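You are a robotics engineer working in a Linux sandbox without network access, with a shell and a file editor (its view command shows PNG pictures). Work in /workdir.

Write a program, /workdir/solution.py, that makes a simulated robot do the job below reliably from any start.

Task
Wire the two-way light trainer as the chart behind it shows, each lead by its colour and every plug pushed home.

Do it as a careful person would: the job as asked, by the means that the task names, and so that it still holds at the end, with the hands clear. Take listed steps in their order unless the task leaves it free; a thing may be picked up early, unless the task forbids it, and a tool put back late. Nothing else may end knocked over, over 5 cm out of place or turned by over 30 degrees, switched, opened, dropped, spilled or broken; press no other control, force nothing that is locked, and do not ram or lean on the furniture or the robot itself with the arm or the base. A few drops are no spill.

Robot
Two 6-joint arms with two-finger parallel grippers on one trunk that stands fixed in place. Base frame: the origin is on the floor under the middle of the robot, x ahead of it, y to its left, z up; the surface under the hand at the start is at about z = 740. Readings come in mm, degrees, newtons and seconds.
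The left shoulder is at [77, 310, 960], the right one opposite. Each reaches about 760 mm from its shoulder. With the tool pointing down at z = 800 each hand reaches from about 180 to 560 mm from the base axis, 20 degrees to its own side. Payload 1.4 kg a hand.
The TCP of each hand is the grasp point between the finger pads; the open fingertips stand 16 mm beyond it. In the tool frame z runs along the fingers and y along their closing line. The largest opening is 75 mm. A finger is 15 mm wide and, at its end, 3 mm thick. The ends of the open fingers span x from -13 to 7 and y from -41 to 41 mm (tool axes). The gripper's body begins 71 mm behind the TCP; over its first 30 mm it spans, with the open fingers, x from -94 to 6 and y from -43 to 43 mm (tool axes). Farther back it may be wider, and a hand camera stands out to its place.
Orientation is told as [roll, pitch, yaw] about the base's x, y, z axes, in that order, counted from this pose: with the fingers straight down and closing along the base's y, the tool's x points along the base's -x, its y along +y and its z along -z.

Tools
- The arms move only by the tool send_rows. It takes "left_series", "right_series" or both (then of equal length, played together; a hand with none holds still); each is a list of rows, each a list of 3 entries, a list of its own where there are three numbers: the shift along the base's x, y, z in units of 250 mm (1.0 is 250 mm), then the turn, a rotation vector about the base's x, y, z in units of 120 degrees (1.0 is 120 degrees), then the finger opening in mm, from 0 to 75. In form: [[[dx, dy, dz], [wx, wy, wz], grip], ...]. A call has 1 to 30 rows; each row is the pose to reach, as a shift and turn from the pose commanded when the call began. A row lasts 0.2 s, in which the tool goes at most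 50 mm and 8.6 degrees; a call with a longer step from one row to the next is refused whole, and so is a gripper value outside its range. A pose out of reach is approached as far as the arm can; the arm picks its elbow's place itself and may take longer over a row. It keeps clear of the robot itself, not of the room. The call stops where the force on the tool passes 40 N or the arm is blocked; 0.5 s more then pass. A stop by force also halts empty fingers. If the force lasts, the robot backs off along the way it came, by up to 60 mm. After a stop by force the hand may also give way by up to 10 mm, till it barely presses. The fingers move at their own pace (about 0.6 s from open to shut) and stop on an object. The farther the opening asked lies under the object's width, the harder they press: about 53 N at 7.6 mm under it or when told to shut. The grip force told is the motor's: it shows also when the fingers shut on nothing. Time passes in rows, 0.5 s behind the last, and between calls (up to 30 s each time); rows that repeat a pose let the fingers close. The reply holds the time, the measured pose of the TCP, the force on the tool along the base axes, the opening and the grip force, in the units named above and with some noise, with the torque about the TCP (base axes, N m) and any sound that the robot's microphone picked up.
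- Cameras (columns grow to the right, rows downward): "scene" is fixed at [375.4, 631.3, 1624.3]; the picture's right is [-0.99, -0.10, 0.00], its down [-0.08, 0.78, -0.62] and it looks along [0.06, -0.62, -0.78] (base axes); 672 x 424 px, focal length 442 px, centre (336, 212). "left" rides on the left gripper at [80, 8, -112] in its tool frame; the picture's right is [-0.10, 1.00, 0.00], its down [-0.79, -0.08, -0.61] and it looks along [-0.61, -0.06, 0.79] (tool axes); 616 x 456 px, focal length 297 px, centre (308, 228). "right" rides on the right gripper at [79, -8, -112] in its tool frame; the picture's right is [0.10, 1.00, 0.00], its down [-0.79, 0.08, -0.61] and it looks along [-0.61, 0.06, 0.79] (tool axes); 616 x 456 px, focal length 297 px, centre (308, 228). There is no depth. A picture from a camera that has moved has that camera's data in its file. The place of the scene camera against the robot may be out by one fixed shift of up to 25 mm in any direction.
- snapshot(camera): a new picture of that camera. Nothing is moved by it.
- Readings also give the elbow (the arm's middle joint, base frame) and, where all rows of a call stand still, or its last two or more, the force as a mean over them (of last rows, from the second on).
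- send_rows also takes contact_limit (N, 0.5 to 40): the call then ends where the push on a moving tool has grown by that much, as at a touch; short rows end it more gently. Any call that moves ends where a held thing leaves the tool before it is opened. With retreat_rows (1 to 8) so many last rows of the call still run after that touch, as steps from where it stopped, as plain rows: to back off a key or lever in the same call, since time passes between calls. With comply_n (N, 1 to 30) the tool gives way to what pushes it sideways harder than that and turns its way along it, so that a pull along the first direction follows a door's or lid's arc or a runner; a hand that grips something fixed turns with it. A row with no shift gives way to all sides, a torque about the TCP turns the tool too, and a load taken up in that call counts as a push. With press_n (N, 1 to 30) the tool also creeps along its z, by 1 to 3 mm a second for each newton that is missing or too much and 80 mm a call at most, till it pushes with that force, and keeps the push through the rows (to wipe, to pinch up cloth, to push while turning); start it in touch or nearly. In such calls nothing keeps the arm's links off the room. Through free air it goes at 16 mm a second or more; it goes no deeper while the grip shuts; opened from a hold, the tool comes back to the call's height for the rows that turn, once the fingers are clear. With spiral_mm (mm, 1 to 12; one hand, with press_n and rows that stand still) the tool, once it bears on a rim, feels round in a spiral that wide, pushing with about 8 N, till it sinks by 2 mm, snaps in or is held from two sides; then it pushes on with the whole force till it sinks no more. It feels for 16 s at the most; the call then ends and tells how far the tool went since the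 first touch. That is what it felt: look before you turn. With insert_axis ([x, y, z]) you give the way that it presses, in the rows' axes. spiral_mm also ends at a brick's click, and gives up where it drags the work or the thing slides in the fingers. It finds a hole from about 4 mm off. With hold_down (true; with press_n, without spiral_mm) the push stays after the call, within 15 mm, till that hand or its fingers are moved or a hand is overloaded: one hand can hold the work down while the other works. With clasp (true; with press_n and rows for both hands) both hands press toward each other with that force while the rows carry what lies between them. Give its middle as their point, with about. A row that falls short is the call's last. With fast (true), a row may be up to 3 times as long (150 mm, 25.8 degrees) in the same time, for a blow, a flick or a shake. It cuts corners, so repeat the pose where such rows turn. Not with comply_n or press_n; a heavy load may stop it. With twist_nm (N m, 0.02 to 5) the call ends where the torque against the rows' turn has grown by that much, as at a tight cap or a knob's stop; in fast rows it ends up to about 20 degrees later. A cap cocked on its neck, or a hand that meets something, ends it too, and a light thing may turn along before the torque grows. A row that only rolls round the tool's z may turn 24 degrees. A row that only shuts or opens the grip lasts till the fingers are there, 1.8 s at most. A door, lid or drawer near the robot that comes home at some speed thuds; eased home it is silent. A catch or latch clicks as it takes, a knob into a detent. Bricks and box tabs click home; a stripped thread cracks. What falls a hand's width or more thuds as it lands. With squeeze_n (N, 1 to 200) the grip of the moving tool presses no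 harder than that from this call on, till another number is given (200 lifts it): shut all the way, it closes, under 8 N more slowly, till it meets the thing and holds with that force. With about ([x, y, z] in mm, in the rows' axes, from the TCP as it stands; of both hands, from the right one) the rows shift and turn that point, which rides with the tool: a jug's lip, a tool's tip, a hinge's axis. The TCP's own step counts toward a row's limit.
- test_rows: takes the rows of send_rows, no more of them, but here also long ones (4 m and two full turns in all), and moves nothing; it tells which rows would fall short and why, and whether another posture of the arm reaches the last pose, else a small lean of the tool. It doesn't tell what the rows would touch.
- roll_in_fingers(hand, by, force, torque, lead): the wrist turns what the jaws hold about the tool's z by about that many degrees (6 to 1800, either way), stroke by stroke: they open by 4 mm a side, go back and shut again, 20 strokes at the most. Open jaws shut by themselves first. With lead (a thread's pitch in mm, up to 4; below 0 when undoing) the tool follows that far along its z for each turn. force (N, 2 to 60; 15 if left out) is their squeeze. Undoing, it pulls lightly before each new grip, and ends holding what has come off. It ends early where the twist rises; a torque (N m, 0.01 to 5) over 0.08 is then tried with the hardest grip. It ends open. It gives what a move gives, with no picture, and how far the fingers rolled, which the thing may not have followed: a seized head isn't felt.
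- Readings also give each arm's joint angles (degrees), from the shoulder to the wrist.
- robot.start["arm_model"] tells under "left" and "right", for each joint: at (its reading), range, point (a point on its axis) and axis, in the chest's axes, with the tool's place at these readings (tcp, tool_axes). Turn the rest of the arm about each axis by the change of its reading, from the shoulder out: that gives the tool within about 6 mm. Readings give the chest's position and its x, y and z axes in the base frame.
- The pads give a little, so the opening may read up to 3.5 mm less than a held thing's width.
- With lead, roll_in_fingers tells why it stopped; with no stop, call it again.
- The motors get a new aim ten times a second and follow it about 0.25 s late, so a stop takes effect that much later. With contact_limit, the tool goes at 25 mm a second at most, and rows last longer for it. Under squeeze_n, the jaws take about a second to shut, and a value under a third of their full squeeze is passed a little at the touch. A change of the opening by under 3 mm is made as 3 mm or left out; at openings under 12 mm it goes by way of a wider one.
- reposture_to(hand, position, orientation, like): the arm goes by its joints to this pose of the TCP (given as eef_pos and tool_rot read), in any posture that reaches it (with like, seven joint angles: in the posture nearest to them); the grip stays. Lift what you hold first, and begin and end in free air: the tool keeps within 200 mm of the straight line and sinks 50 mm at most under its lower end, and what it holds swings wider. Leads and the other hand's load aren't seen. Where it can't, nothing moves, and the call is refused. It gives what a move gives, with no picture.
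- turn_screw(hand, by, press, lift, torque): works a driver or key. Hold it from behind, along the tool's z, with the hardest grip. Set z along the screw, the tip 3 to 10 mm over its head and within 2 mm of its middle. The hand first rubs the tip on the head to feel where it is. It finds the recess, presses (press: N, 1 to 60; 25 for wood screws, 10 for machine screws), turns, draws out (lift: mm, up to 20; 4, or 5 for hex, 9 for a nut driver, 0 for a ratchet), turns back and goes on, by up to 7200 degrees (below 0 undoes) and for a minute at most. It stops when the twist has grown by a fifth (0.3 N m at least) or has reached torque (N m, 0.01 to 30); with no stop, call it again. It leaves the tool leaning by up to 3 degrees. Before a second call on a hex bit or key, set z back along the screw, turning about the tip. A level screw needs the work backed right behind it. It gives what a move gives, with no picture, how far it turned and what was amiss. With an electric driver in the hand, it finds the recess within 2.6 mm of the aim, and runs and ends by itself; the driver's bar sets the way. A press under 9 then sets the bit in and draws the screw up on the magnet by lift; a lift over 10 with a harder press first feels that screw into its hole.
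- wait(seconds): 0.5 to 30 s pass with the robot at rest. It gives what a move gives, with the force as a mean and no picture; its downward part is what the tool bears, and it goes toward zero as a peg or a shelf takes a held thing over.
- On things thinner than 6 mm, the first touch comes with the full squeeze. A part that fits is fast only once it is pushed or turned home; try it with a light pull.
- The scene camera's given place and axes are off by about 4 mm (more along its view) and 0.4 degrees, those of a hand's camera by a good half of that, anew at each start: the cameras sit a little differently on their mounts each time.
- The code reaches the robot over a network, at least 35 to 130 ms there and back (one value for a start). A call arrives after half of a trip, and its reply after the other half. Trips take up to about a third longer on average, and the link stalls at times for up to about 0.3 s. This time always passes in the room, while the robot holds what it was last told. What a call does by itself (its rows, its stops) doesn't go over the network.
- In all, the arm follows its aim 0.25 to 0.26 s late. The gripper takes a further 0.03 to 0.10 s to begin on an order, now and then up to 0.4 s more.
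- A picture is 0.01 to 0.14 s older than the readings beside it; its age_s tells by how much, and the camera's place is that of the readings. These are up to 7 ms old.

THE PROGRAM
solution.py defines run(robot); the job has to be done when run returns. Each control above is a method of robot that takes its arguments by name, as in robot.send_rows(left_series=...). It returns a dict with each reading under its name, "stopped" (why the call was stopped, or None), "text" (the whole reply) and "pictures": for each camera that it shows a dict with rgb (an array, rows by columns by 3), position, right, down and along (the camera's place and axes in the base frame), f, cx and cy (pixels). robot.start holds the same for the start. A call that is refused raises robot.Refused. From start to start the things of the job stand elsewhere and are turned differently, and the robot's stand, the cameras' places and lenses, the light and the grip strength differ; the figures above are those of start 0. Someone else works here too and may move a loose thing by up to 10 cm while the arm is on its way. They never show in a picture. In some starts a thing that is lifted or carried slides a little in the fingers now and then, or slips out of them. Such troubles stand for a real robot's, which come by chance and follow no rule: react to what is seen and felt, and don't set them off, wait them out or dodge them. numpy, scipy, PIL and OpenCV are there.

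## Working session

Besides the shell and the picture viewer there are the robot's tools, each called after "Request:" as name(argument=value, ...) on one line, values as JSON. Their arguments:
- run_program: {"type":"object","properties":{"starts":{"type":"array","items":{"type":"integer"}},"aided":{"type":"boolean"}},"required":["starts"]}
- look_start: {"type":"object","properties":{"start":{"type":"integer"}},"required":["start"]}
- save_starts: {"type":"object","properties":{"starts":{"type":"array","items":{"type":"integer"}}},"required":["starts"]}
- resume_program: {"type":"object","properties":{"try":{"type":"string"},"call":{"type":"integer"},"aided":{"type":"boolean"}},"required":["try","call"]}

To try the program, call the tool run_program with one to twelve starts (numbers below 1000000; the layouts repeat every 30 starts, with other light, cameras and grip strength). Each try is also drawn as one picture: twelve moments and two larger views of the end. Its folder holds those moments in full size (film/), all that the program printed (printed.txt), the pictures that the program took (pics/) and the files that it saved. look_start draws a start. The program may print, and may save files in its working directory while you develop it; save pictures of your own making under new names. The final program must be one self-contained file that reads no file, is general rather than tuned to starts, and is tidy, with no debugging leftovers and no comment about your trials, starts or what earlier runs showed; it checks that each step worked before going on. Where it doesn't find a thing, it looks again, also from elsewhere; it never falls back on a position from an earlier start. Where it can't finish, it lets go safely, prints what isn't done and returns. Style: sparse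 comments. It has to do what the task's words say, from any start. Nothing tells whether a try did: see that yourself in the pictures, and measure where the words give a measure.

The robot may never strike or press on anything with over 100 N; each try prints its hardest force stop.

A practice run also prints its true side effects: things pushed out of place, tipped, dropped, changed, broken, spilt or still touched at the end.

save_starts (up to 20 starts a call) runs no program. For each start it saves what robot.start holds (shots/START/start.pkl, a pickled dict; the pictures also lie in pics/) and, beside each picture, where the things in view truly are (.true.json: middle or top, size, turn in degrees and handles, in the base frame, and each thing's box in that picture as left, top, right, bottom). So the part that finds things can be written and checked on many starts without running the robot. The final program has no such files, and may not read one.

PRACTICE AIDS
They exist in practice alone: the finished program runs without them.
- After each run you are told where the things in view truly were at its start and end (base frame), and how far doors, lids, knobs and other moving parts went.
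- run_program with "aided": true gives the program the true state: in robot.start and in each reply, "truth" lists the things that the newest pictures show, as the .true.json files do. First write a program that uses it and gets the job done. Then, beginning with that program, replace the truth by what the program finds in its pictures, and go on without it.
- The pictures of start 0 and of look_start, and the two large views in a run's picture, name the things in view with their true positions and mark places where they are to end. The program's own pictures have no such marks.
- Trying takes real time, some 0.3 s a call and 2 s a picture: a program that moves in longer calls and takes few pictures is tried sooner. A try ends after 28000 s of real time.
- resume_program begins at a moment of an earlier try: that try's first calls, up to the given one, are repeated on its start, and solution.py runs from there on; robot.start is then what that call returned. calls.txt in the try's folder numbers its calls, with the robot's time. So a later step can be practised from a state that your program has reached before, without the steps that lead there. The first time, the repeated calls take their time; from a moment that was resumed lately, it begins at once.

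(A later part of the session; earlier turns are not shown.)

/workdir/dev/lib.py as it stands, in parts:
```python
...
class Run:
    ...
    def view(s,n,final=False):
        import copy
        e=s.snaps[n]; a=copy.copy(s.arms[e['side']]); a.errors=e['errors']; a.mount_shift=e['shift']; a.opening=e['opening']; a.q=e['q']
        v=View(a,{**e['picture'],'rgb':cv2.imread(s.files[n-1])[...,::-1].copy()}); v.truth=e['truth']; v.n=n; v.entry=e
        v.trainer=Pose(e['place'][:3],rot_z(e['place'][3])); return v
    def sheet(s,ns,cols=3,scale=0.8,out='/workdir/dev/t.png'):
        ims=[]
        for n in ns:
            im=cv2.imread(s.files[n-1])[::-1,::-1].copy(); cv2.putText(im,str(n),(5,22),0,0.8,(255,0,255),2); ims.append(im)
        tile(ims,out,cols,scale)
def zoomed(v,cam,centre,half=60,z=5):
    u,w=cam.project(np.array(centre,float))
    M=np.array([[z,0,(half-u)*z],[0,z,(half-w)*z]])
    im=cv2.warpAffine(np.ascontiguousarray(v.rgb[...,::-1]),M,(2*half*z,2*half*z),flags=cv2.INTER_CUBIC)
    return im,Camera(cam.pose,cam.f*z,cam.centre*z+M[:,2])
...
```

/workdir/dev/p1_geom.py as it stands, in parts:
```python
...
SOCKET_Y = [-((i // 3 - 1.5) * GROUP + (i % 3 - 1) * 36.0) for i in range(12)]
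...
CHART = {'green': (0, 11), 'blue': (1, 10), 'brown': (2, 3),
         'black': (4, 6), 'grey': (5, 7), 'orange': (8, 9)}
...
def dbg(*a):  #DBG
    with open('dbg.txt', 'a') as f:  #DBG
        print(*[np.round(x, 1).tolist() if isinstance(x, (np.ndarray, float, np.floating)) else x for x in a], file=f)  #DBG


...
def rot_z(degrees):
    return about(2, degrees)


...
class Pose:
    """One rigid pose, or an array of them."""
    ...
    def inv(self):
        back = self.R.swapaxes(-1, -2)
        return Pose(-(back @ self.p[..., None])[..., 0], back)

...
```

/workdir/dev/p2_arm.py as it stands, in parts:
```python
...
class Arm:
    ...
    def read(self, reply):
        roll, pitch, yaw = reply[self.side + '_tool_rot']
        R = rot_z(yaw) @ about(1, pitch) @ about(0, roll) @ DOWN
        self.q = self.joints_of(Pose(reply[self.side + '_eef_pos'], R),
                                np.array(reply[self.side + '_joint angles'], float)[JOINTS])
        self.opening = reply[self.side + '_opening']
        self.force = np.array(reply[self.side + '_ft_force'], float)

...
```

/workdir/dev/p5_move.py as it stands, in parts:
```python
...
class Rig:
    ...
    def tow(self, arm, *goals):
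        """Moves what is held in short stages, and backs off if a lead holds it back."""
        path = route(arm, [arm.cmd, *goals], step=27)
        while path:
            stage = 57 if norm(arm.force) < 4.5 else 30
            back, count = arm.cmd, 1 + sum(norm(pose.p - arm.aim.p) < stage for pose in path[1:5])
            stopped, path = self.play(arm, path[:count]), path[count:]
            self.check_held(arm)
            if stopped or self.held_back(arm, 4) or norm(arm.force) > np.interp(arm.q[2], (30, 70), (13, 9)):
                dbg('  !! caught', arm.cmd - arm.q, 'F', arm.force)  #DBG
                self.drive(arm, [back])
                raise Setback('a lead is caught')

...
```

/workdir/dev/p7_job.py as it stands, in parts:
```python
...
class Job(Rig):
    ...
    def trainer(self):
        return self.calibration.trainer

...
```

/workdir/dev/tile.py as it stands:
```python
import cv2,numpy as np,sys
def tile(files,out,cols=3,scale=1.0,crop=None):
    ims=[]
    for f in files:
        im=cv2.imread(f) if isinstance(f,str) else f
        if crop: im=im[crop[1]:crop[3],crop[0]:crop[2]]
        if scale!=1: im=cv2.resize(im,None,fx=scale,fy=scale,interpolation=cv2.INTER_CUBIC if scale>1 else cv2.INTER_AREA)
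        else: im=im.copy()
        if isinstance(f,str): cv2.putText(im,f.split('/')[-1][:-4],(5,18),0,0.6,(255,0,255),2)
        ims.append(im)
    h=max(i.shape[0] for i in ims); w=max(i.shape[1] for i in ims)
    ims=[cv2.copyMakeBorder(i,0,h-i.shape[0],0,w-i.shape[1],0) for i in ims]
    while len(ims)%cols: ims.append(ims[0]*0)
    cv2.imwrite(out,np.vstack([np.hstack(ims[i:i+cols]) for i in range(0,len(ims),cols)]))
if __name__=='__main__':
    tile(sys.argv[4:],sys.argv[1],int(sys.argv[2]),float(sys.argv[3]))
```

View /workdir/dev/t.png

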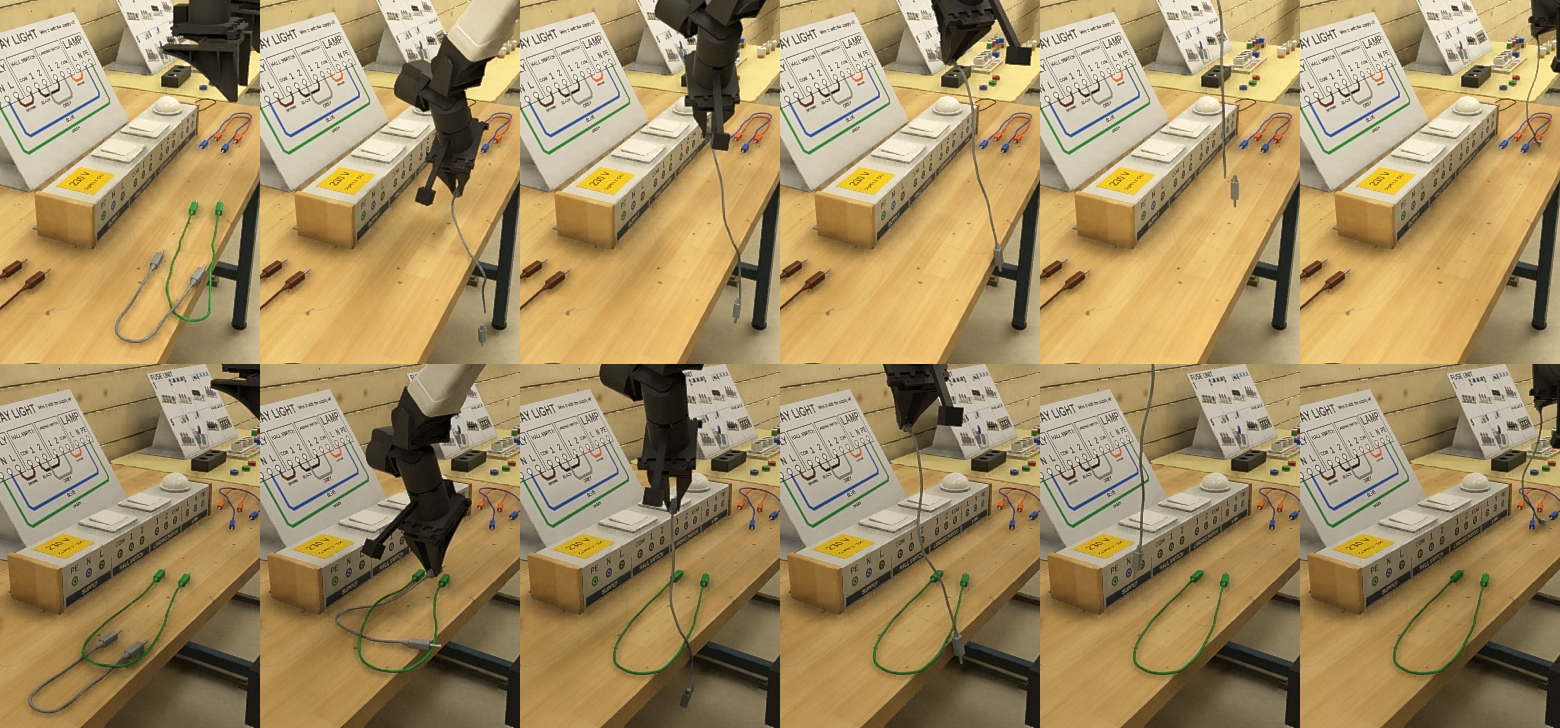

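```bash
cd /workdir/dev && python3 -c "
from lib import *
r=Run('029_start23')
ims=[]
for n in (26,29,95,101,105,123):
    v=r.view(n); cam=v.camera
    im,c=zoomed(v,cam,v.trainer([-12,SOCKET_Y[11],0]),50,5)
    im=im[::-1,::-1].copy(); cv2.putText(im,str(n),(5,22),0,0.8,(255,0,255),2); ims.append(im)
    print(n,[(t['name'],t['centre'],t.get('yaw'),t.get('tilt')) for t in v.truth if 'green' in t['name']])
tile(ims,'t.png',3,1.0)
"
```

```text
26 [('green patch lead', [339.0, -66.0, 757.0], None, None)]
29 [('green patch lead', [349.0, -69.0, 754.0], None, None)]
95 [('green patch lead', [357.0, -69.0, 754.0], None, None)]
101 [('green patch lead', [357.0, -70.0, 754.0], None, None)]
105 [('green patch lead', [358.0, -70.0, 754.0], None, None)]
123 [('green patch lead', [358.0, -70.0, 754.0], None, None)]
```

View /workdir/dev/t.png

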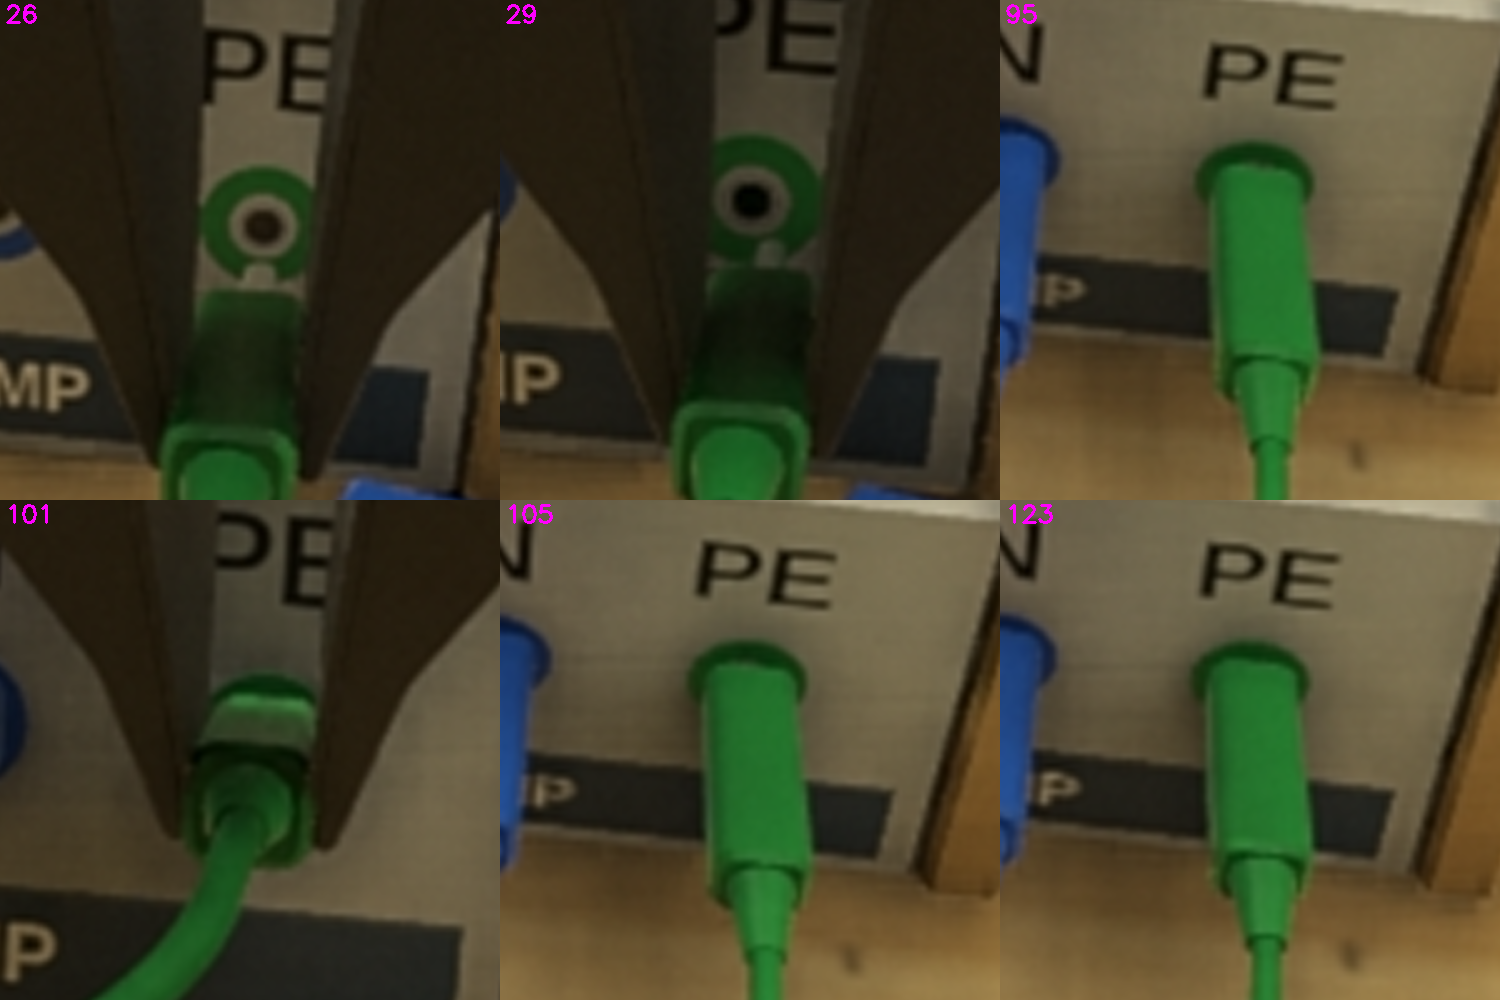

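```bash
cd /workdir/dev && grep -n "HOME\b.*=\|LATCH" p1_geom.py p3_face.py p4_plug.py | head -5; cat > t_ease.py <<'E'
from lib import *
import re
for d in sorted(glob.glob('/workdir/runs/%s*'%sys.argv[1])):
    if not os.path.isdir(d) or 'start17' in d: continue
    lines=open(d+'/printed.txt').read().splitlines() if not os.path.exists(d+'/dbg.txt') else open(d+'/dbg.txt').read().splitlines()
    last={}; gaps={}; sock=None; done=False; prev=''
    for l in lines:
        m=re.match(r' plan \w+ (\d+)',l) or re.match(r'== again (\d+)',l)
        if m: sock=int(m.group(1)); ag='again' in l
        if l.startswith('   push'): prev=l
        if l.startswith('   eased') and sock not in gaps: last[sock]=(ag,prev[8:],l[9:])
        m=re.match(r'  gap (\d+) (\S+)',l)
        if m: gaps.setdefault(int(m.group(1)),float(m.group(2)))
    for s in sorted(gaps):
        if s in last and (gaps[s]>=float(sys.argv[2])): print(d[-7:],s,gaps[s],*last[s])
E
cat lg.sh; python3 t_ease.py 029 0.4; python3 t_ease.py 025 0.4
```

```text
p1_geom.py:28:HOME, LATCH = 14.3, 12.6
#!/bin/bash
# lg.sh run from to [extra-exclude]
awk -v a=$2 -v b=$3 '/^== /{t=($2=="again")?$NF:$3} t+0>=a && t+0<=b' /workdir/runs/*$1/dbg.txt | grep -v "sight\|     true$\|shift\|${4:-zzzz}" | sed 's#turn/tilt/roll/skew##; s/\.0\b//g; s/, /,/g' | cut -c1-150
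start19 4 0.4 False 24 [20.7, -5.7, 2.8] F [-25.0, -1.6, 5.6] 0.4 True [13.7, -0.7, 0.8] F [-1.3, 0.4, 2.0]
start21 5 0.9 False 28.0 [25.0, 3.1, 3.4] F [-29.8, 0.8, 0.0] 0.4 True [16.6, -1.1, 0.8] F [-0.2, -0.8, -0.5]
start22 4 1.3 False 24 [23.4, -5.0, 1.5] F [-23.5, -2.4, 4.5] 0.4 True [15.5, 1.2, -0.9] F [-0.1, 0.2, 0.2]
start23 2 0.9 False 24 [28.8, 3.0, -2.6] F [-20.5, 1.7, 2.0] 0.4 True [19.3, 3.3, -2.5] F [0.7, 1.1, -1.0]
start23 8 1.4 True 27 [20.0, 2.7, 0.4] F [-27.9, 2.9, 5.4] 0.5 False [14.0, 2.3, -1.1] F [3.2, 0.2, -3.4]
start23 11 1.6 False 23.8 [21.8, 3.5, 1.4] F [-24.6, 1.7, 3.0] 0.4 True [15.0, 2.0, -0.2] F [-1.3, 0.9, 2.7]
start25 7 0.4 False 24 [24.0, 5.1, 1.8] F [-25.9, 2.3, -0.4] 0.4 True [16.2, -1.0, -0.1] F [1.1, -1.8, 0.2]
start25 10 0.8 False 24 [23.7, -1.3, 1.8] F [-25.2, 0.9, 3.5] 0.4 True [17.0, -0.7, 0.2] F [-1.4, -1.3, 2.2]
start28 1 1.7 False 24 [23.5, -4.6, 1.1] F [-22.6, 0.3, 3.4] 0.4 True [15.2, -0.4, 0.1] F [-0.6, 1.0, 1.0]
start28 4 0.4 False 24 [21.1, -2.7, 2.7] F [-26.6, -0.5, 4.4] 0.4 True [13.9, 1.4, 1.1] F [-0.7, -0.8, 0.4]
start11 1 1.6 False 24 [38.1, -9.8, 4.1] F [-20.1, 0.9, 3.3] 0.4 True [21.9, 0.7, 0.9] F [-5.4, -4.4, -0.5]
start11 5 0.4 True 24 [20.0, 9.6, 0.9] F [-26.7, 2.2, 4.5] 0.4 True [13.6, 3.0, -0.7] F [-2.9, 0.3, 2.7]
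start11 8 0.6 True 24 [22.3, -5.6, 5.1] F [-25.5, -1.7, 4.8] 0.4 True [16.9, -1.8, 0.8] F [-2.6, 0.7, 1.7]
start14 10 0.4 True 24 [25.0, -2.4, 2.1] F [-20.2, 1.6, 3.0] 0.4 True [19.2, -0.1, -0.2] F [2.6, 0.6, -2.6]
start15 11 1.2 False 24 [22.4, -1.8, 2.9] F [-27.0, -1.6, 6.2] 0.4 True [16.8, 0.2, -0.4] F [-3.5, 0.4, 6.2]
_start3 1 0.9 True 29 [20.4, 2.6, 2.2] F [-30.4, -1.3, 3.6] 0.4 True [13.3, -0.9, -0.1] F [1.8, 0.8, -3.0]
_start5 8 1.5 False 24 [22.2, -1.7, 2.3] F [-24.4, -1.8, 5.3] 0.4 True [15.5, 0.1, -0.1] F [-2.0, 0.9, 2.0]
_start6 5 0.5 False 24 [31.6, 6.4, 1.4] F [-23.0, 1.3, -0.8] 0.4 True [19.6, -2.1, -0.4] F [1.1, 0.1, -0.5]
_start6 11 0.4 False 25.3 [23.9, 1.9, 3.1] F [-22.5, 1.4, 2.6] 0.4 True [17.8, 1.3, -0.2] F [-1.7, -0.0, 0.3]
_start7 6 0.9 False 24 [23.9, -4.8, 1.9] F [-26.2, -4.1, 4.3] 0.4 True [16.6, 0.0, 0.3] F [-0.7, -0.1, -0.7]
```

```bash
cd /workdir/dev && ./lg.sh 029_start21 560 720 "scan\|crept" | head -42; echo; ./lg.sh 029_start28 640 800 "scan\|crept" | head -40;  echo; ./lg.sh 029_start28 940 1000 "scan\|crept" | head -40
```

```text
== brown 563.7 [0,1,4,5,6,7,10,11]
 plan brown 3 left 0.4 0.4 0 [39.8,335.9] -62.8  0 34 0 0 True
  touch [-0.6,-2.8,-1.8] gap -2 F [-2.3,0.6,5]
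  grip 11
  lifted 59 11 stray [0,0]
   hold [0.4,0.1,-0.2] 64
  landing 0 [-118,275] 85.8
   hold [1.6,1.1,-4.3] 63
  seen [-13.9,-0.5,8] [([-33.3,-3,3.3],-1,90)]
   met (0,0) [2.9,0.8,-5] F [-5.7,1.8,2]
   tried [5.3,1.5,-3.9] F [-12.6,0.4,2.5]
   met (0,0) [1.3,2.9,-5.4] F [-5.2,1.1,1.1]
   tried [3.4,3.6,-4.5] F [-11.1,-0.3,0.6]
   met (0,-2.5) [1.4,2,-7.4] F [-4.4,1.9,0.9]
   tried [3.6,2.8,-6] F [-10.4,0.7,-0.4]
   met (0,2.5) [2.5,0.6,3.1] F [-8,2.1,4]
   tried [4.9,1.1,4] F [-14.7,1.4,7]
   hold [-1.2,-0.3,0.3] 83
  seen [-21.3,4.1,-7.4] [([-38.4,1.1,-9.7],-1,84)]
   met (0,0) [0.9,1.9,-5.1] F [-4.7,-0.8,0.7]
   tried [2.9,2.4,-4.1] F [-10.5,0.3,0.3]
   met (0,0) [1.8,0.7,-5.4] F [-5.7,1,2.1]
   tried [3.9,1.4,-4.2] F [-9.8,0.7,0.9]
   met (-2.5,0) [1.8,-0.4,-4.2] F [-6.4,1.2,1.1]
   tried [4.1,0.7,-2.7] F [-10.9,0.7,-0.4]
   met (2.5,0) [1.6,3.5,-5.1] F [-5.1,0.1,0.1]
   tried [3.8,3.9,-3.7] F [-11.1,2,0.8]
   met (0,-5) [1.6,-0.1,-9.7] F [-4.1,-0.2,-0.8]
   tried [4.1,0.5,-8.4] F [-9.6,-0,-0.6]
   met (0,5) [6.3,1.2,2.9] F [-5.2,0.1,1.1]
   tried [11.4,2.3,3.3] F [-14.1,1.1,4.5]
  setback with plug: the pin does not find the socket
  rest 4.7 [-104,144,60]
  SETBACK the pin does not find the socket
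== brown 718.5 [0,1,4,5,6,7,10,11]
 plan brown 3 left 0.4 0.4 0 [-153.4,250.8] 52.9  0 34 0 0 True
    relieved [0.3,0.9,5] 0.5
  touch [-0.7,0.9,-0.3] gap -0.9 F [0.3,0.9,5]
  grip 11
  lifted 76 11 stray [0,0]
   hold [-1,-0.2,0.2] 62
  landing 1 [-102,275] 81.8

== grey 647.8 [0,1,4,5,6,10,11]
 plan grey 7 right 22.6 22.6 0 [-51.8,-59.2] -64.1  0 25 8 10 True
  touch [-0.5,0,-0.2] gap -0.3 F [-4,-0.2,8]
  grip 11.1
  lifted 76 11.1 stray [0,0,0]
   hold [4,0.9,-0.5] 51
   hold [0.3,0.1,0.4] 46
  seen [-12.4,4.6,9.6] [([-47,-1,8.7],-1,72)]
   met (0,0) [13.2,0.4,2.1] F [-2.3,0.6,0]
   tried [16,-0.4,-1.9] F [-12.6,-0.9,1.7]
   met (0,0) [7.3,-1,-1.8] F [-2.5,0,0.5]
   tried [9.7,-1.3,-1.9] F [-11.2,-0.2,1.9]
   met (0,-2.5) [7.3,-0.3,-4.8] F [-3.3,-1.2,0.5]
   tried [9.9,-0.7,-3.7] F [-11.1,0.8,0.7]
   met (0,2.5) [7.5,-1,0.7] F [-3.5,-0.3,-0.5]
   tried [10.1,-1.3,-1.4] F [-12.6,0.8,3.1]
   hold [0.9,0.3,-0.5] 67
  seen [-12,1.5,4] [([-42,-4.1,-1.2],-1,72)]
   met (0,0) [8.6,0.5,-1.2] F [-3.6,0.1,-0.3]
   tried [11.1,0,-2.1] F [-13.2,-0.3,2.5]
   met (0,0) [3,-2.1,-4.6] F [-4.9,-0.4,0.2]
   tried [5.4,-2.2,-3.6] F [-9.7,0.9,0.5]
   met (-2.5,0) [2.9,-4.3,-4.4] F [-4.4,-0.2,0.3]
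   tried [5.2,-4.4,-3.3] F [-10.8,0,0.6]
   met (2.5,0) [3.1,1.1,-3.3] F [-4.2,0.1,0.7]
   tried [5.2,0.5,-2.5] F [-10.1,1.4,0.7]
   met (0,-5) [2.9,-0.7,-8.2] F [-3.8,-0.5,1]
   tried [5.3,-1.4,-6.7] F [-9.4,0.5,-1.6]
   met (0,5) [2.8,-0.8,2.3] F [-4.3,-0.9,1.3]
   tried [5.4,-1.3,0.9] F [-12.5,0.3,3.5]
  setback with plug: the pin does not find the socket
  rest 6.6 [-104,-90,-60]
  SETBACK the pin does not find the socket
== grey 792.9 [0,1,4,5,6,10,11]
 plan grey 7 right 0.4 0.4 2.700000047683716 [-110.9,-82.8] -56.3  0 34 0 0 True
    relieved [-1.2,-1.5,2] 0.2
  touch [-1.7,-1,-0.1] gap -0.3 F [-1.2,-1.5,2]
  grip 11.1
  lifted 91 11.1 stray [0,0,0]
   hold [-0.4,0,0] 68

== brown 944.9 [0,1,3,4,5,6,7,10,11]
 plan brown 2 right 0.4 0.4 0 [-126.5,298.3] 70.4  0 34 0 0 True
  touch [0.8,1.6,3.1] gap 3 F [-1.5,-5.6,7.8]
  grip 11.1
  lifted 104 11.1 stray [0,0]
   hold [-3.5,-0.7,-0] 79
   hold [0.3,0.5,-4.7] 73
  seen [-13.9,-2.2,4.5] [([-37.4,-7,-0.4],-1,91)]
   met (0,0) [4.3,-1,-2.8] F [-5.5,-2,0.6]
   tried [6.8,-2.1,-2.9] F [-14.5,-1.4,0.9]
   met (0,0) [1.1,-0,-3.3] F [-6.2,-2.5,0.9]
   tried [4.1,-0.9,-3.3] F [-11.1,0.6,2.2]
   met (0,-2.5) [1.2,-0.9,-6.3] F [-5.4,-1.6,-0.1]
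   tried [3.9,-1.7,-5.7] F [-11.3,0.9,0.3]
   met (0,2.5) [1.1,0.7,0.3] F [-5.4,-0.5,1.3]
   tried [3.8,-0.6,0.3] F [-12.1,-0.3,1.1]
   hold [0.6,0.2,-1] 79
  seen [-16.1,-5.4,-8.4] [([-35.5,-12,-13.4],-1,85)]
   met (0,0) [1.9,-0.5,-2.7] F [-6.2,-1.6,0.6]
   tried [4.4,-1.2,-2] F [-12.7,-0.4,1.6]
   met (0,0) [1.3,0,-3.2] F [-5.1,-1.9,0.2]
   tried [3.8,-0.9,-2.5] F [-11.1,1.1,1.3]
   met (-2.5,0) [1.3,-2.4,-3.6] F [-6.2,-1.1,1.5]
   tried [3.5,-3.2,-3.2] F [-12.2,-0.8,2]
   met (2.5,0) [1.1,2.9,-4.4] F [-5.5,-2.9,1]
   tried [3.8,1.6,-3.5] F [-10.4,1.7,1.5]
   met (0,-5) [1.5,-0.5,-7.8] F [-6.2,-1.4,1]
   tried [3.7,-1.4,-6.4] F [-12,0.8,0.5]
   met (0,5) [5.4,-1.9,5.6] F [-4.7,-2.4,0.1]
   tried [10.1,-2.8,5.3] F [-13.5,-0.7,4.9]
  setback with plug: the pin does not find the socket
  rest 5.9 [-104,162,40]
  SETBACK the pin does not find the socket
```

```bash
cd /workdir/dev && cat t_peck.py; ls /workdir/runs | cut -c1-3 | uniq -c | tail -8
```

```text
import glob,re,sys,numpy as np
num=lambda l:[float(x) for x in re.findall(r'-?\d+\.?\d*',l)]
out=[]
for f in sorted(glob.glob('/workdir/runs/02[34]*/dbg.txt')):
    L=open(f).read().splitlines()
    for i,l in enumerate(L):
        if l.startswith('   tried'):
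            m=next(x for x in L[i::-1] if x.startswith('   met')); j=next(k for k in range(i,0,-1) if L[k].startswith('  seen'))
            met=num(m)[2:]; tr=num(l); seen=num(L[j]); sg=num(L[j-1]) if 'sight' in L[j-1] else [0]*9
            nxt=next((x for x in L[i+1:] if x.startswith(('   push','    crept','   met','   hold','  SET','  set'))),'')
            acc=nxt.startswith('   push')
            end=next((k for k in range(i+1,len(L)) if L[k].startswith('== ') and not L[k].startswith('== again')),len(L))
            blk=L[i:end]
            res='-' if not acc else 'LEFT' if any('left its' in x or 'not gone' in x for x in blk) else 'in' if any(x.startswith('   push') and x.endswith('True') for x in blk) else '?'
            out.append((res,met[0],tr[0],tr[0]-met[0],met[3],seen[0],sg[1],sg[2],sg[3],f.split('/')[-2]))
for res in ('in','?','LEFT','-'):
    a=np.array([o[1:9] for o in out if o[0]==res]); print(res,len(a))
    if res in('in','-'): print(np.percentile(a,[0,3,10,50,90,97,100],axis=0).round(1))
    else:
        for o in out:
            if o[0]==res: print(np.round(o[1:9],1).tolist(),o[9])
      1 022
     10 023
     10 024
     10 025
      2 026
      6 027
      3 028
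     12 029
```

```bash
cd /workdir/dev && cat > t_peck2.py <<'E'
from lib import *
import re
num=lambda l:[float(x) for x in re.findall(r'-?\d+\.?\d*',l)]
rows=[]
for d in sorted(glob.glob('/workdir/runs/02[3-9]*')):
    if not os.path.isdir(d) or 'start17' in d or not os.path.exists(d+'/log.pkl'): continue
    r=Run(d.split('/')[-1]); L=open(d+'/dbg.txt').read().splitlines()
    pecks=[e for n,e in sorted(r.snaps.items()) if e['by']=='peck']; k=0
    for i,l in enumerate(L):
        m=re.match(r' plan (\w+) (\d+)',l)
        if m: col,s=m.group(1),int(m.group(2))
        if l.startswith('   tried'):
            mm=next(x for x in L[i::-1] if x.startswith('   met')); met=num(mm); tr=num(l)
            nxt=next((x for x in L[i+1:] if x.startswith(('   push','    crept','   met','   hold','  SET','  set'))),'')
            if nxt.startswith('   push'): rows.append((1,tr[0]-met[2],np.nan,np.nan,np.nan,np.nan,met[2],met[0],met[1],d[-11:],col,s,-1)); continue
            if k>=len(pecks): continue
            e=pecks[k]; k+=1
            T=Pose(e['place'][:3],rot_z(e['place'][3]))
            ts=[t for t in e['truth'] or [] if t['name']==col+' plug' and abs(T.inv()(np.array(t['centre'],float))[1]-SOCKET_Y[s])<15 and 765<t['centre'][2]<795]
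            if ts:
                c=np.array(ts[0]['centre'],float); x=(c[0]-463+25)%50-25+14.3
                ys=[t['centre'][1]-SOCKET_Y[s2] for e2 in r.snaps.values() if e2['by']=='review' for t in e2['truth'] for s2,c2 in e2['seated'].items() if t['name']==c2+' plug' and abs(T.inv()(np.array(t['centre'],float))[1]-SOCKET_Y[s2])<10]
                rows.append((0,tr[0]-met[2],x,c[1]-SOCKET_Y[s]-(np.median(ys) if ys else np.nan),c[2]-780,ts[0].get('tilt',90),met[2],met[0],met[1],d[-11:],col,s,e['n']))
a=[r for r in rows if r[0]==1]; print('accepted',len(a),np.histogram([r[1] for r in a],[0,3,4,5,5.5,6,7,8,10,30])[0])
b=[r for r in rows if r[0]==0]
for r in sorted(b,key=lambda r:r[1]):
    if r[1]>3.3 or r[2]>1.5: print(np.round(r[1:9],1),*r[9:])
print(len(b))
pickle.dump(rows,open('pecks.pkl','wb'))
E
python3 t_peck2.py
```

```text
accepted 457 [  4   1   0   3   3  28  95 225  98]
[ 1.9 31.3  nan  7.  84.  -1.9  0.   0. ] 024_start11 orange 8 192
[ 2.2 31.3  nan  8.  85.   1.2  0.  -2.5] 024_start11 orange 8 194
[ 2.2 30.3  nan 14.  86.   1.3  0.   2.5] 024_start11 orange 8 195
[ 2.3 30.3  nan 10.  86.   1.1  0.   0. ] 024_start11 orange 8 193
[ 2.3 31.3  nan 12.  84.   1.6  0.   0. ] 024_start11 orange 8 198
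[ 2.3 31.3  nan 11.  85.   1.3 -2.5  0. ] 024_start11 orange 8 199
[ 2.3 31.3  nan  7.  85.   1.3  0.  -5. ] 024_start11 orange 8 201
[ 2.5 31.3  nan 12.  85.   0.7  0.   0. ] 024_start11 orange 8 197
[ 3.2  3.3  nan  5.  77.   4.8  0.   5. ] 029_start18 black 4 76
[ 3.3 -0.7  nan -3.  71.   9.6  0.   0. ] 029_start18 black 4 165
[ 3.4 -1.7  2.   4.  86.   8.4  0.   0. ] /023_start4 brown 3 105
[ 3.4 -0.7  nan -5.  71.   9.9  0.  -2.5] 029_start18 black 4 166
[ 3.5  0.3  nan -7.  67.  12.1 -2.5  0. ] 029_start18 black 4 171
[ 3.5  0.3  nan -5.  66.  12.1  0.   5. ] 029_start18 black 4 174
[  3.6   0.3   nan -12.   67.   12.    0.   -5. ] 029_start18 black 4 173
[ 3.7 -0.7  nan  1.  71.  15.3  0.   0. ] 029_start18 black 4 164
[ 3.8 -1.7  nan -5.  89.   3.   0.   0. ] 025_start13 blue 1 53
[ 4.   0.3  0.   0.  89.   3.3  0.   0. ] /024_start2 blue 1 36
[ 4.   0.3  nan -3.  67.  17.7  0.   0. ] 029_start18 black 4 169
[ 4.   0.3  nan -9.  66.  11.7  0.   0. ] 029_start18 black 4 170
[ 4.   0.3  nan -7.  67.  11.7  2.5  0. ] 029_start18 black 4 172
[ 4.3  3.3  nan -2.  96.   5.1  0.  -2.5] /023_start9 brown 3 128
[ 4.5  3.3  nan -2.  96.   5.2  0.   0. ] /023_start9 brown 3 127
[ 4.7  5.3  0.   2.  84.   5.4  0.   5. ] 029_start28 brown 2 116
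[ 5.1  6.3  0.   1.  85.   6.3  0.   5. ] 029_start21 brown 3 71
[ 5.2  7.3  0.   1.  86.   6.8  0.   2.5] 029_start25 grey 5 45
188
```

```bash
cd /workdir/dev && cat t_hand.py; sed -n 20,60p p1_geom.py
```

```text
exec(open('lib.py').read())
ims=[]
for name,lo,hi in eval(sys.argv[1]):
  r=Run(name)
  for n,e in r.snaps.items():
    if 'hold' in e and lo<=n<hi:
        v=r.view(n); col=[r.snaps[k]['scans'][-1][0] for k in range(n,0,-1) if 'scans' in r.snaps[k]][0]
        hold=Pose(*e['hold']); t0=time.time()
        new,ch,q=fit_hold(v,col,hold,np.array([2.5,0.8,2.5])); dt=time.time()-t0
        im,cam=zoomed(v,v.in_hand,[3,0,11],half=44,z=3)
        P,N,W=plug_edges()
        for u,w in cam.project(new.inv()(P)): cv2.circle(im,(int(u),int(w)),1,(0,255,255),-1)
        im=im[:,40:-40].copy()
        tr=[t['tilt']-90 for t in e['truth'] or [] if 'plug' in t['name'] and norm(np.array(t['centre'])-v.arm.tool().p)<35]
        pl=v.arm.tool()@new.inv()
        cv2.putText(im,f'{n} q{q:.2f}',(5,15),0,0.5,(255,0,255),2); cv2.putText(im,f'{ch.round(1)}',(0,240),0,0.5,(255,255,255),1)
        cv2.putText(im,f'{np.degrees(-pl.R[2,0]):.0f} vs {tr}',(0,258),0,0.5,(255,255,255),1); ims.append(im)
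print(len(ims),dt); tile(ims[:50],'t.png',10)
         'black': (4, 6), 'grey': (5, 7), 'orange': (8, 9)}
LONG, SHORT = ('green', 'blue'), ('brown', 'black', 'grey', 'orange')
CORD_LENGTH = {'green': 580.0, 'blue': 510.0, **dict.fromkeys(SHORT, 300.0)}
TABLE_EDGE = -182.0
YELLOW_LABEL = np.array([52.0, 189.0, 34.0])

# Plug frame: origin in the middle of the body, x along the pin.
BODY, HALF, PIN, TAIL = 15.0, 6.0, 31.0, 24.0
HOME, LATCH = 14.3, 12.6

DOWN = np.diag([-1.0, 1.0, -1.0])
LOG, LIMIT, ONLY, FILM = [], 2200, (), False  #DBG
cv2.setNumThreads(1)  #DBG
def dbg(*a):  #DBG
    with open('dbg.txt', 'a') as f:  #DBG
        print(*[np.round(x, 1).tolist() if isinstance(x, (np.ndarray, float, np.floating)) else x for x in a], file=f)  #DBG


def rot(degrees):
    return cv2.Rodrigues(np.radians(np.asarray(degrees, float)))[0]


def rotvec(R):
    return np.degrees(cv2.Rodrigues(R)[0].ravel())


def about(axis, degrees):
    angle = np.radians(degrees)
    i, j = (axis + 1) % 3, (axis + 2) % 3
    R = np.zeros(np.shape(angle) + (3, 3))
    R[..., axis, axis] = 1
    R[..., i, i] = R[..., j, j] = np.cos(angle)
    R[..., j, i], R[..., i, j] = np.sin(angle), -np.sin(angle)
    return R


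def rot_z(degrees):
    return about(2, degrees)


def wrap(degrees):
```

```bash
cd /workdir/dev && cat > t_zerr.py <<'E'
from lib import *
import re
num=lambda l:[float(x) for x in re.findall(r'-?\d+\.?\d*',l)]
rows=[]
for d in sorted(glob.glob('/workdir/runs/%s'%sys.argv[1])):
    if not os.path.isdir(d) or 'start17' in d or not os.path.exists(d+'/log.pkl'): continue
    r=Run(d.split('/')[-1]); L=open(d+'/dbg.txt').read().splitlines()
    ins=[e for n,e in sorted(r.snaps.items()) if e['by']=='insert']; k=0; first=False
    for i,l in enumerate(L):
        if l.startswith(' plan'): first=True
        if l.startswith('  seen'):
            e=ins[k]; k+=1; col,s=e['colour'],e['socket']; est=num(l)[:3]
            h=num(next(x for x in L[i::-1] if x.startswith('   hold')))
            T=Pose(e['place'][:3],rot_z(e['place'][3]))
            ts=[t for t in e['truth'] or [] if t['name']==col+' plug' and abs(T.inv()(np.array(t['centre'],float))[1]-SOCKET_Y[s])<25 and 760<t['centre'][2]<805]
            nxt=next((x for x in L[i+1:] if x.startswith('   tried')),None)
            if nxt is None: continue
            j=L.index(nxt,i); ok=next((x for x in L[j+1:] if x.startswith(('   push','    crept','   met','   hold','  SET','  set'))),'').startswith('   push')
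            ez=ex=tl=np.nan
            if ts:
                t=ts[0]; tl=t.get('tilt',90)-90
                ez=est[2]-(t['centre'][2]-780+23*np.sin(np.radians(tl))); ex=est[0]-((t['centre'][0]-463+40)%50-40+14.3)
            if first: rows.append((col,e['side'],ok,ez,ex,tl,*h,d.split('/')[-1],e['n']))
            first=False
for col in CHART:
    a=[r for r in rows if r[0]==col]; z=np.array([r[3] for r in a]); ok=np.array([r[2] for r in a]); x=np.array([r[4] for r in a])
    print(col,len(a),'first ok %.2f'%ok.mean(),'z err',np.nanpercentile(z,[3,10,50,90,97]),'x err',np.nanpercentile(x,[3,10,50,90,97]),'missed z',np.sort(z[~ok]))
pickle.dump(rows,open('zerr.pkl','wb'))
E
python3 t_zerr.py '02[59]*' 2>&1 | grep -v Warn
```

```text
green 38 first ok 0.82 z err [-0.8 -0.5  0.2  0.9  1.3] x err [-1.3 -0.6  2.2  3.3  3.7] missed z [-0.3  0.1  0.6  nan  nan  nan  nan]
blue 42 first ok 0.69 z err [-0.9 -0.5  0.4  1.2  1.4] x err [0.3 1.5 3.1 4.4 5.4] missed z [-0.8 -0.2  0.   0.4  0.4  0.4  0.5  0.7  0.7  0.9  1.3  nan  nan]
brown 42 first ok 0.83 z err [-1.6 -1.4 -0.2  0.8  2.9] x err [0.5 2.1 3.8 5.  6.2] missed z [-0.2 -0.1  0.6  1.2  2.2  3.1  4. ]
black 43 first ok 0.81 z err [-1.1 -0.9  0.1  1.6  3.8] x err [-27.5   0.6   3.4   6.    7. ] missed z [0.1 0.9 1.1 1.2 2.1 2.6 4.1 6.9]
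grey 42 first ok 0.88 z err [-1.3 -1.   0.1  1.2  2.4] x err [-0.   2.4  4.2  6.8  8. ] missed z [0.8 1.1 1.4 2.6 6.7]
orange 44 first ok 0.73 z err [-1.8 -0.8  0.3  1.7  3.4] x err [-1.4  1.9  3.3  5.7  7.3] missed z [-1.9  0.3  0.4  0.5  0.8  0.9  1.5  1.7  2.2  2.3  3.8  5.2]
```

```bash
cd /workdir/dev && ./lg.sh 029_start22 465 480 "crept" | head -12; ./lg.sh 029_start22 675 900 "crept\|scan" | head -60; ./lg.sh 029_start22 1290 1330 "crept\|scan\|gap " | head -20;  python3 -c "
from lib import *
r=Run('029_start22')
print([(n,e['by'][:5],e['side'][0],round(e['clock'])) for n,e in r.snaps.items() if 670<e['clock']<930 or 1290<e['clock']<1380])
"
```

```text
== green 468.6 [1,5,7,8,9]
  scan 49 green 0.64/0.48@[-75,165,-81]
 plan green 0 left 13.2 13.2 27.799999237060547 [-74.7,164.6] -81  0 34 8 10 True
 tug 11.6 left [-81.6,213] [-147.9,332.3] [-126.7,280.9] -65.9
  touch [-0,-0.7,-1.8] gap -0.7 F [-0.7,1.4,6.8]
  grip 0.9
  SETBACK the fingers are empty
== green 681.2 [0,1,5,7,8,9,10]
  !! lag [-0.2,-1.5,4.9,-3,0.2,-0.9] q [5.5,60.6,29.4,76.7,91.2,6.9] F [2.1,-0.2,1.5]
 tug 35.4 left [-55.5,319] [-152.6,27.5] [-63.2,131.6] 50.7
  touch [0.4,-0.9,-2.3] gap -1.4 F [-1.5,1.1,4.2]
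  grip 1.4
  SETBACK the fingers are empty
== green 725.5 [0,1,5,7,8,9,10]
  !! lag [0.1,1.5,-3.6,2.9,1.2,0.4] q [28.4,49.5,53,65,94.1,28.5] F [-4.8,2.2,-0.3]
  !! lag [-0,-4.8,10.5,-5.2,-0.2,0.1] q [-19.4,67.5,16.8,82.6,86.2,-18.9] F [-1.7,0.6,1.4]
 tug 34.7 left [-45.5,294.1] [-144.5,5.2] [-82,90.7] 57
  touch [-0.3,-0.7,-2.5] gap -1.4 F [-1.7,2.6,9.3]
  grip 0.9
  SETBACK the fingers are empty
== green 766.2 [0,1,5,7,8,9,10]
  !! lag [-0.3,2.2,-3,1.2,0.4,-0.4] q [5.6,56.8,37.5,72.4,91.1,6.3] F [1,0,-0.3]
 tug 38 left [-38.2,275.9] [-124.2,28] [-71.5,98.6] 57.8
  touch [1.1,-1.7,-2.5] gap -1.3 F [-2.4,2.3,5.9]
  grip 0.9
  SETBACK the fingers are empty
== green 806.5 [0,1,5,7,8,9,10]
 tug 43.6 left [-64.6,331.9] [-19.5,477.9] [-18.3,320.5] -90
  touch [-1.3,0.8,-2.1] gap -0.8 F [-1.6,0.7,6.4]
  grip 0.2
  SETBACK the fingers are empty
== green 851.4 [0,1,5,7,8,9,10]
  !! lag [0.1,3.5,-7.3,3.2,-0.5,-0.1] q [-19.5,59.3,34.5,74.3,86.5,-18.8] F [-4,0.2,-0.8]
 tug 45.4 left [-33.9,254.6] [-145,79.5] [-57.3,128.8] 34.5
  touch [0.4,-1.2,-2] gap -0.6 F [-4.7,2.9,8.1]
  grip 0.7
  SETBACK the fingers are empty
== green 892.3 [0,1,5,7,8,9,10]
  !! lag [0.1,2.3,-3.2,1.9,0.1,0] q [28.9,50.5,49.2,67.5,95.4,29.4] F [-3.8,2.3,-0.6]
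  !! lag [0.1,-1,3.3,-2.1,-0,-0.6] q [5.1,59.9,31.3,75.7,91.5,6.5] F [-4.8,0.2,0.1]
 tug 43.3 left [-67.6,305.2] [-51.5,477.5] [-25.2,317.2] -81.1
  touch [-0.3,1.5,-2.2] gap -0.8 F [-1.2,0.8,7.5]
  grip 0.2
  SETBACK the fingers are empty
== green 1297.5 [0,1,2,3,4,5,6,7,8,9,10]
 tug 43.8 left [-76.1,320.2] [-58.5,489.5] [-28.3,317.9] -80
  grip 2.5
[(71, 'inspe', 'l', 686), (72, 'inspe', 'l', 688), (73, 'inspe', 'l', 691), (74, 'inspe', 'r', 696), (75, 'inspe', 'r', 698), (76, 'inspe', 'r', 700), (77, 'grasp', 'l', 711), (78, 'inspe', 'l', 728), (79, 'inspe', 'l', 730), (80, 'inspe', 'l', 732), (81, 'inspe', 'l', 735), (82, 'inspe', 'r', 740), (83, 'inspe', 'r', 742), (84, 'inspe', 'r', 744), (85, 'grasp', 'l', 756), (86, 'inspe', 'l', 769), (87, 'inspe', 'l', 770), (88, 'inspe', 'l', 773), (89, 'inspe', 'l', 776), (90, 'inspe', 'r', 781), (91, 'inspe', 'r', 783), (92, 'inspe', 'r', 785), (93, 'grasp', 'l', 796), (94, 'inspe', 'l', 810), (95, 'inspe', 'l', 812), (96, 'inspe', 'l', 814), (97, 'inspe', 'l', 817), (98, 'inspe', 'r', 822), (99, 'inspe', 'r', 825), (100, 'inspe', 'r', 827), (101, 'grasp', 'l', 841), (102, 'inspe', 'l', 854), (103, 'inspe', 'l', 856), (104, 'inspe', 'l', 859), (105, 'inspe', 'l', 862), (106, 'inspe', 'r', 867), (107, 'inspe', 'r', 869), (108, 'inspe', 'r', 871), (109, 'grasp', 'l', 881), (110, 'inspe', 'l', 895), (111, 'inspe', 'l', 897), (112, 'inspe', 'l', 899), (113, 'inspe', 'l', 901), (114, 'inspe', 'r', 906), (115, 'inspe', 'r', 908), (116, 'inspe', 'r', 910), (117, 'grasp', 'l', 920), (152, 'inspe', 'l', 1300), (153, 'inspe', 'l', 1302), (154, 'inspe', 'l', 1304), (155, 'inspe', 'r', 1310), (156, 'inspe', 'r', 1311), (157, 'inspe', 'r', 1313), (158, 'grasp', 'l', 1324), (159, 'inspe', 'l', 1341), (160, 'grasp', 'l', 1345), (161, 'lift',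 'l', 1354)]
```

```bash
cd /workdir/dev && python3 -c "
from lib import *
Run('029_start22').sheet([77,85,93,101,109,158],3,0.8)"; for f in /workdir/runs/02[3-9]*/dbg.txt; do awk -v f=${f:14:12} '/^ tug/{t=1;next} /^== /{if(g!="")print g, res; t=0; g="";res="ok"} t&&/^  touch/{gap=$6} t&&/^  grip/{g=$2" gap "gap} /SETBACK/{res=$2" "$3" "$4" "$5}' $f; done | awk '{ if ($1<8) print}' | sort -n | awk '{printf "%s; ", $0}' | sed 's/the fingers are empty/E/g; s/a lead is caught/C/g; s/ gap / /g'
```

```text
0.0 -0.2 E; 0.0 -0.3 no arm reaches the; 0.0 0.1 E; 0.0 0.1 E; 0.0 0.2 E; 0.0 0.2 E; 0.0 0.5 E; 0.0 0.7 E; 0.0 1.2 E; 0.0 2.5 E; 0.0 2.5 E; 0.0 3.5 E; 0.0 4.2 E; 0.0 6.1 E; 0.2 -0.8 E; 0.2 -0.8 E; 0.7 -0.6 E; 0.9 -0.7 E; 0.9 -1.3 E; 0.9 -1.4 E; 1.2 -0.2 ok; 1.2 -1.3 E; 1.2 1.4 E; 1.3 0.8 ok; 1.3 1.1 C; 1.4 -1.2 ok; 1.4 -1.4 E; 1.4 0.2 ok; 1.5 0.9 E; 1.6 -0.1 ok; 1.6 -0.1 E; 1.6 -0.2 E; 1.6 -0.5 E; 1.6 0.4 ok; 1.6 0.5 E; 1.6 0.9 E; 1.6 1.0 E; 1.6 1.1 E; 1.6 1.4 ok; 1.6 2.4 E; 1.7 -0.3 ok; 1.7 -0.7 ok; 1.7 -1.0 ok; 1.7 -1.1 ok; 1.7 -1.9 ok; 1.7 0.6 E; 1.7 1.2 ok; 1.7 1.3 ok; 1.8 -0.1 ok; 1.8 -0.2 ok; 1.8 0.7 ok; 1.8 2.9 ok; 1.9 -0.4 ok; 1.9 -0.8 ok; 1.9 -2.0 ok; 1.9 0.2 ok; 1.9 0.9 C; 1.9 1.3 ok; 1.9 2.2 C; 2.0 0.3 ok; 2.1 -0.3 ok; 2.1 0.6 ok; 2.1 4.0 C; 2.1 4.7 ok; 2.2 -0.0 ok; 2.2 -0.1 ok; 2.2 -0.6 no arm reaches the; 2.2 0.2 ok; 2.2 0.5 ok; 2.2 0.9 ok; 2.2 1.9 C; 2.2 3.3 ok; 2.3 1.2 ok; 2.3 2.0 ok; 2.4 -1.0 ok; 2.4 -1.5 ok; 2.4 1.1 ok; 2.4 2.8 ok; 2.4 4.0 ok; 2.5 -0.5 C; 2.5 -0.9 C; 2.5 -1.7 ok; 2.5 0.1 ok; 2.5 0.1 ok; 2.5 1.9 E; 2.5 2.7 ok; 2.6 -0.0 C; 2.6 -1.1 ok; 2.6 0.7 C; 2.6 1.8 C; 2.6 1.8 ok; 2.8 0.2 ok; 2.8 1.0 C; 2.9 0.9 ok; 2.9 3.4 C; 3.0 0.7 C; 3.1 0.4 ok; 3.1 0.6 ok; 3.5 1.0 C; 4.2 2.2 C; 4.3 -0.3 ok; 4.7 -0.0 C; 
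```

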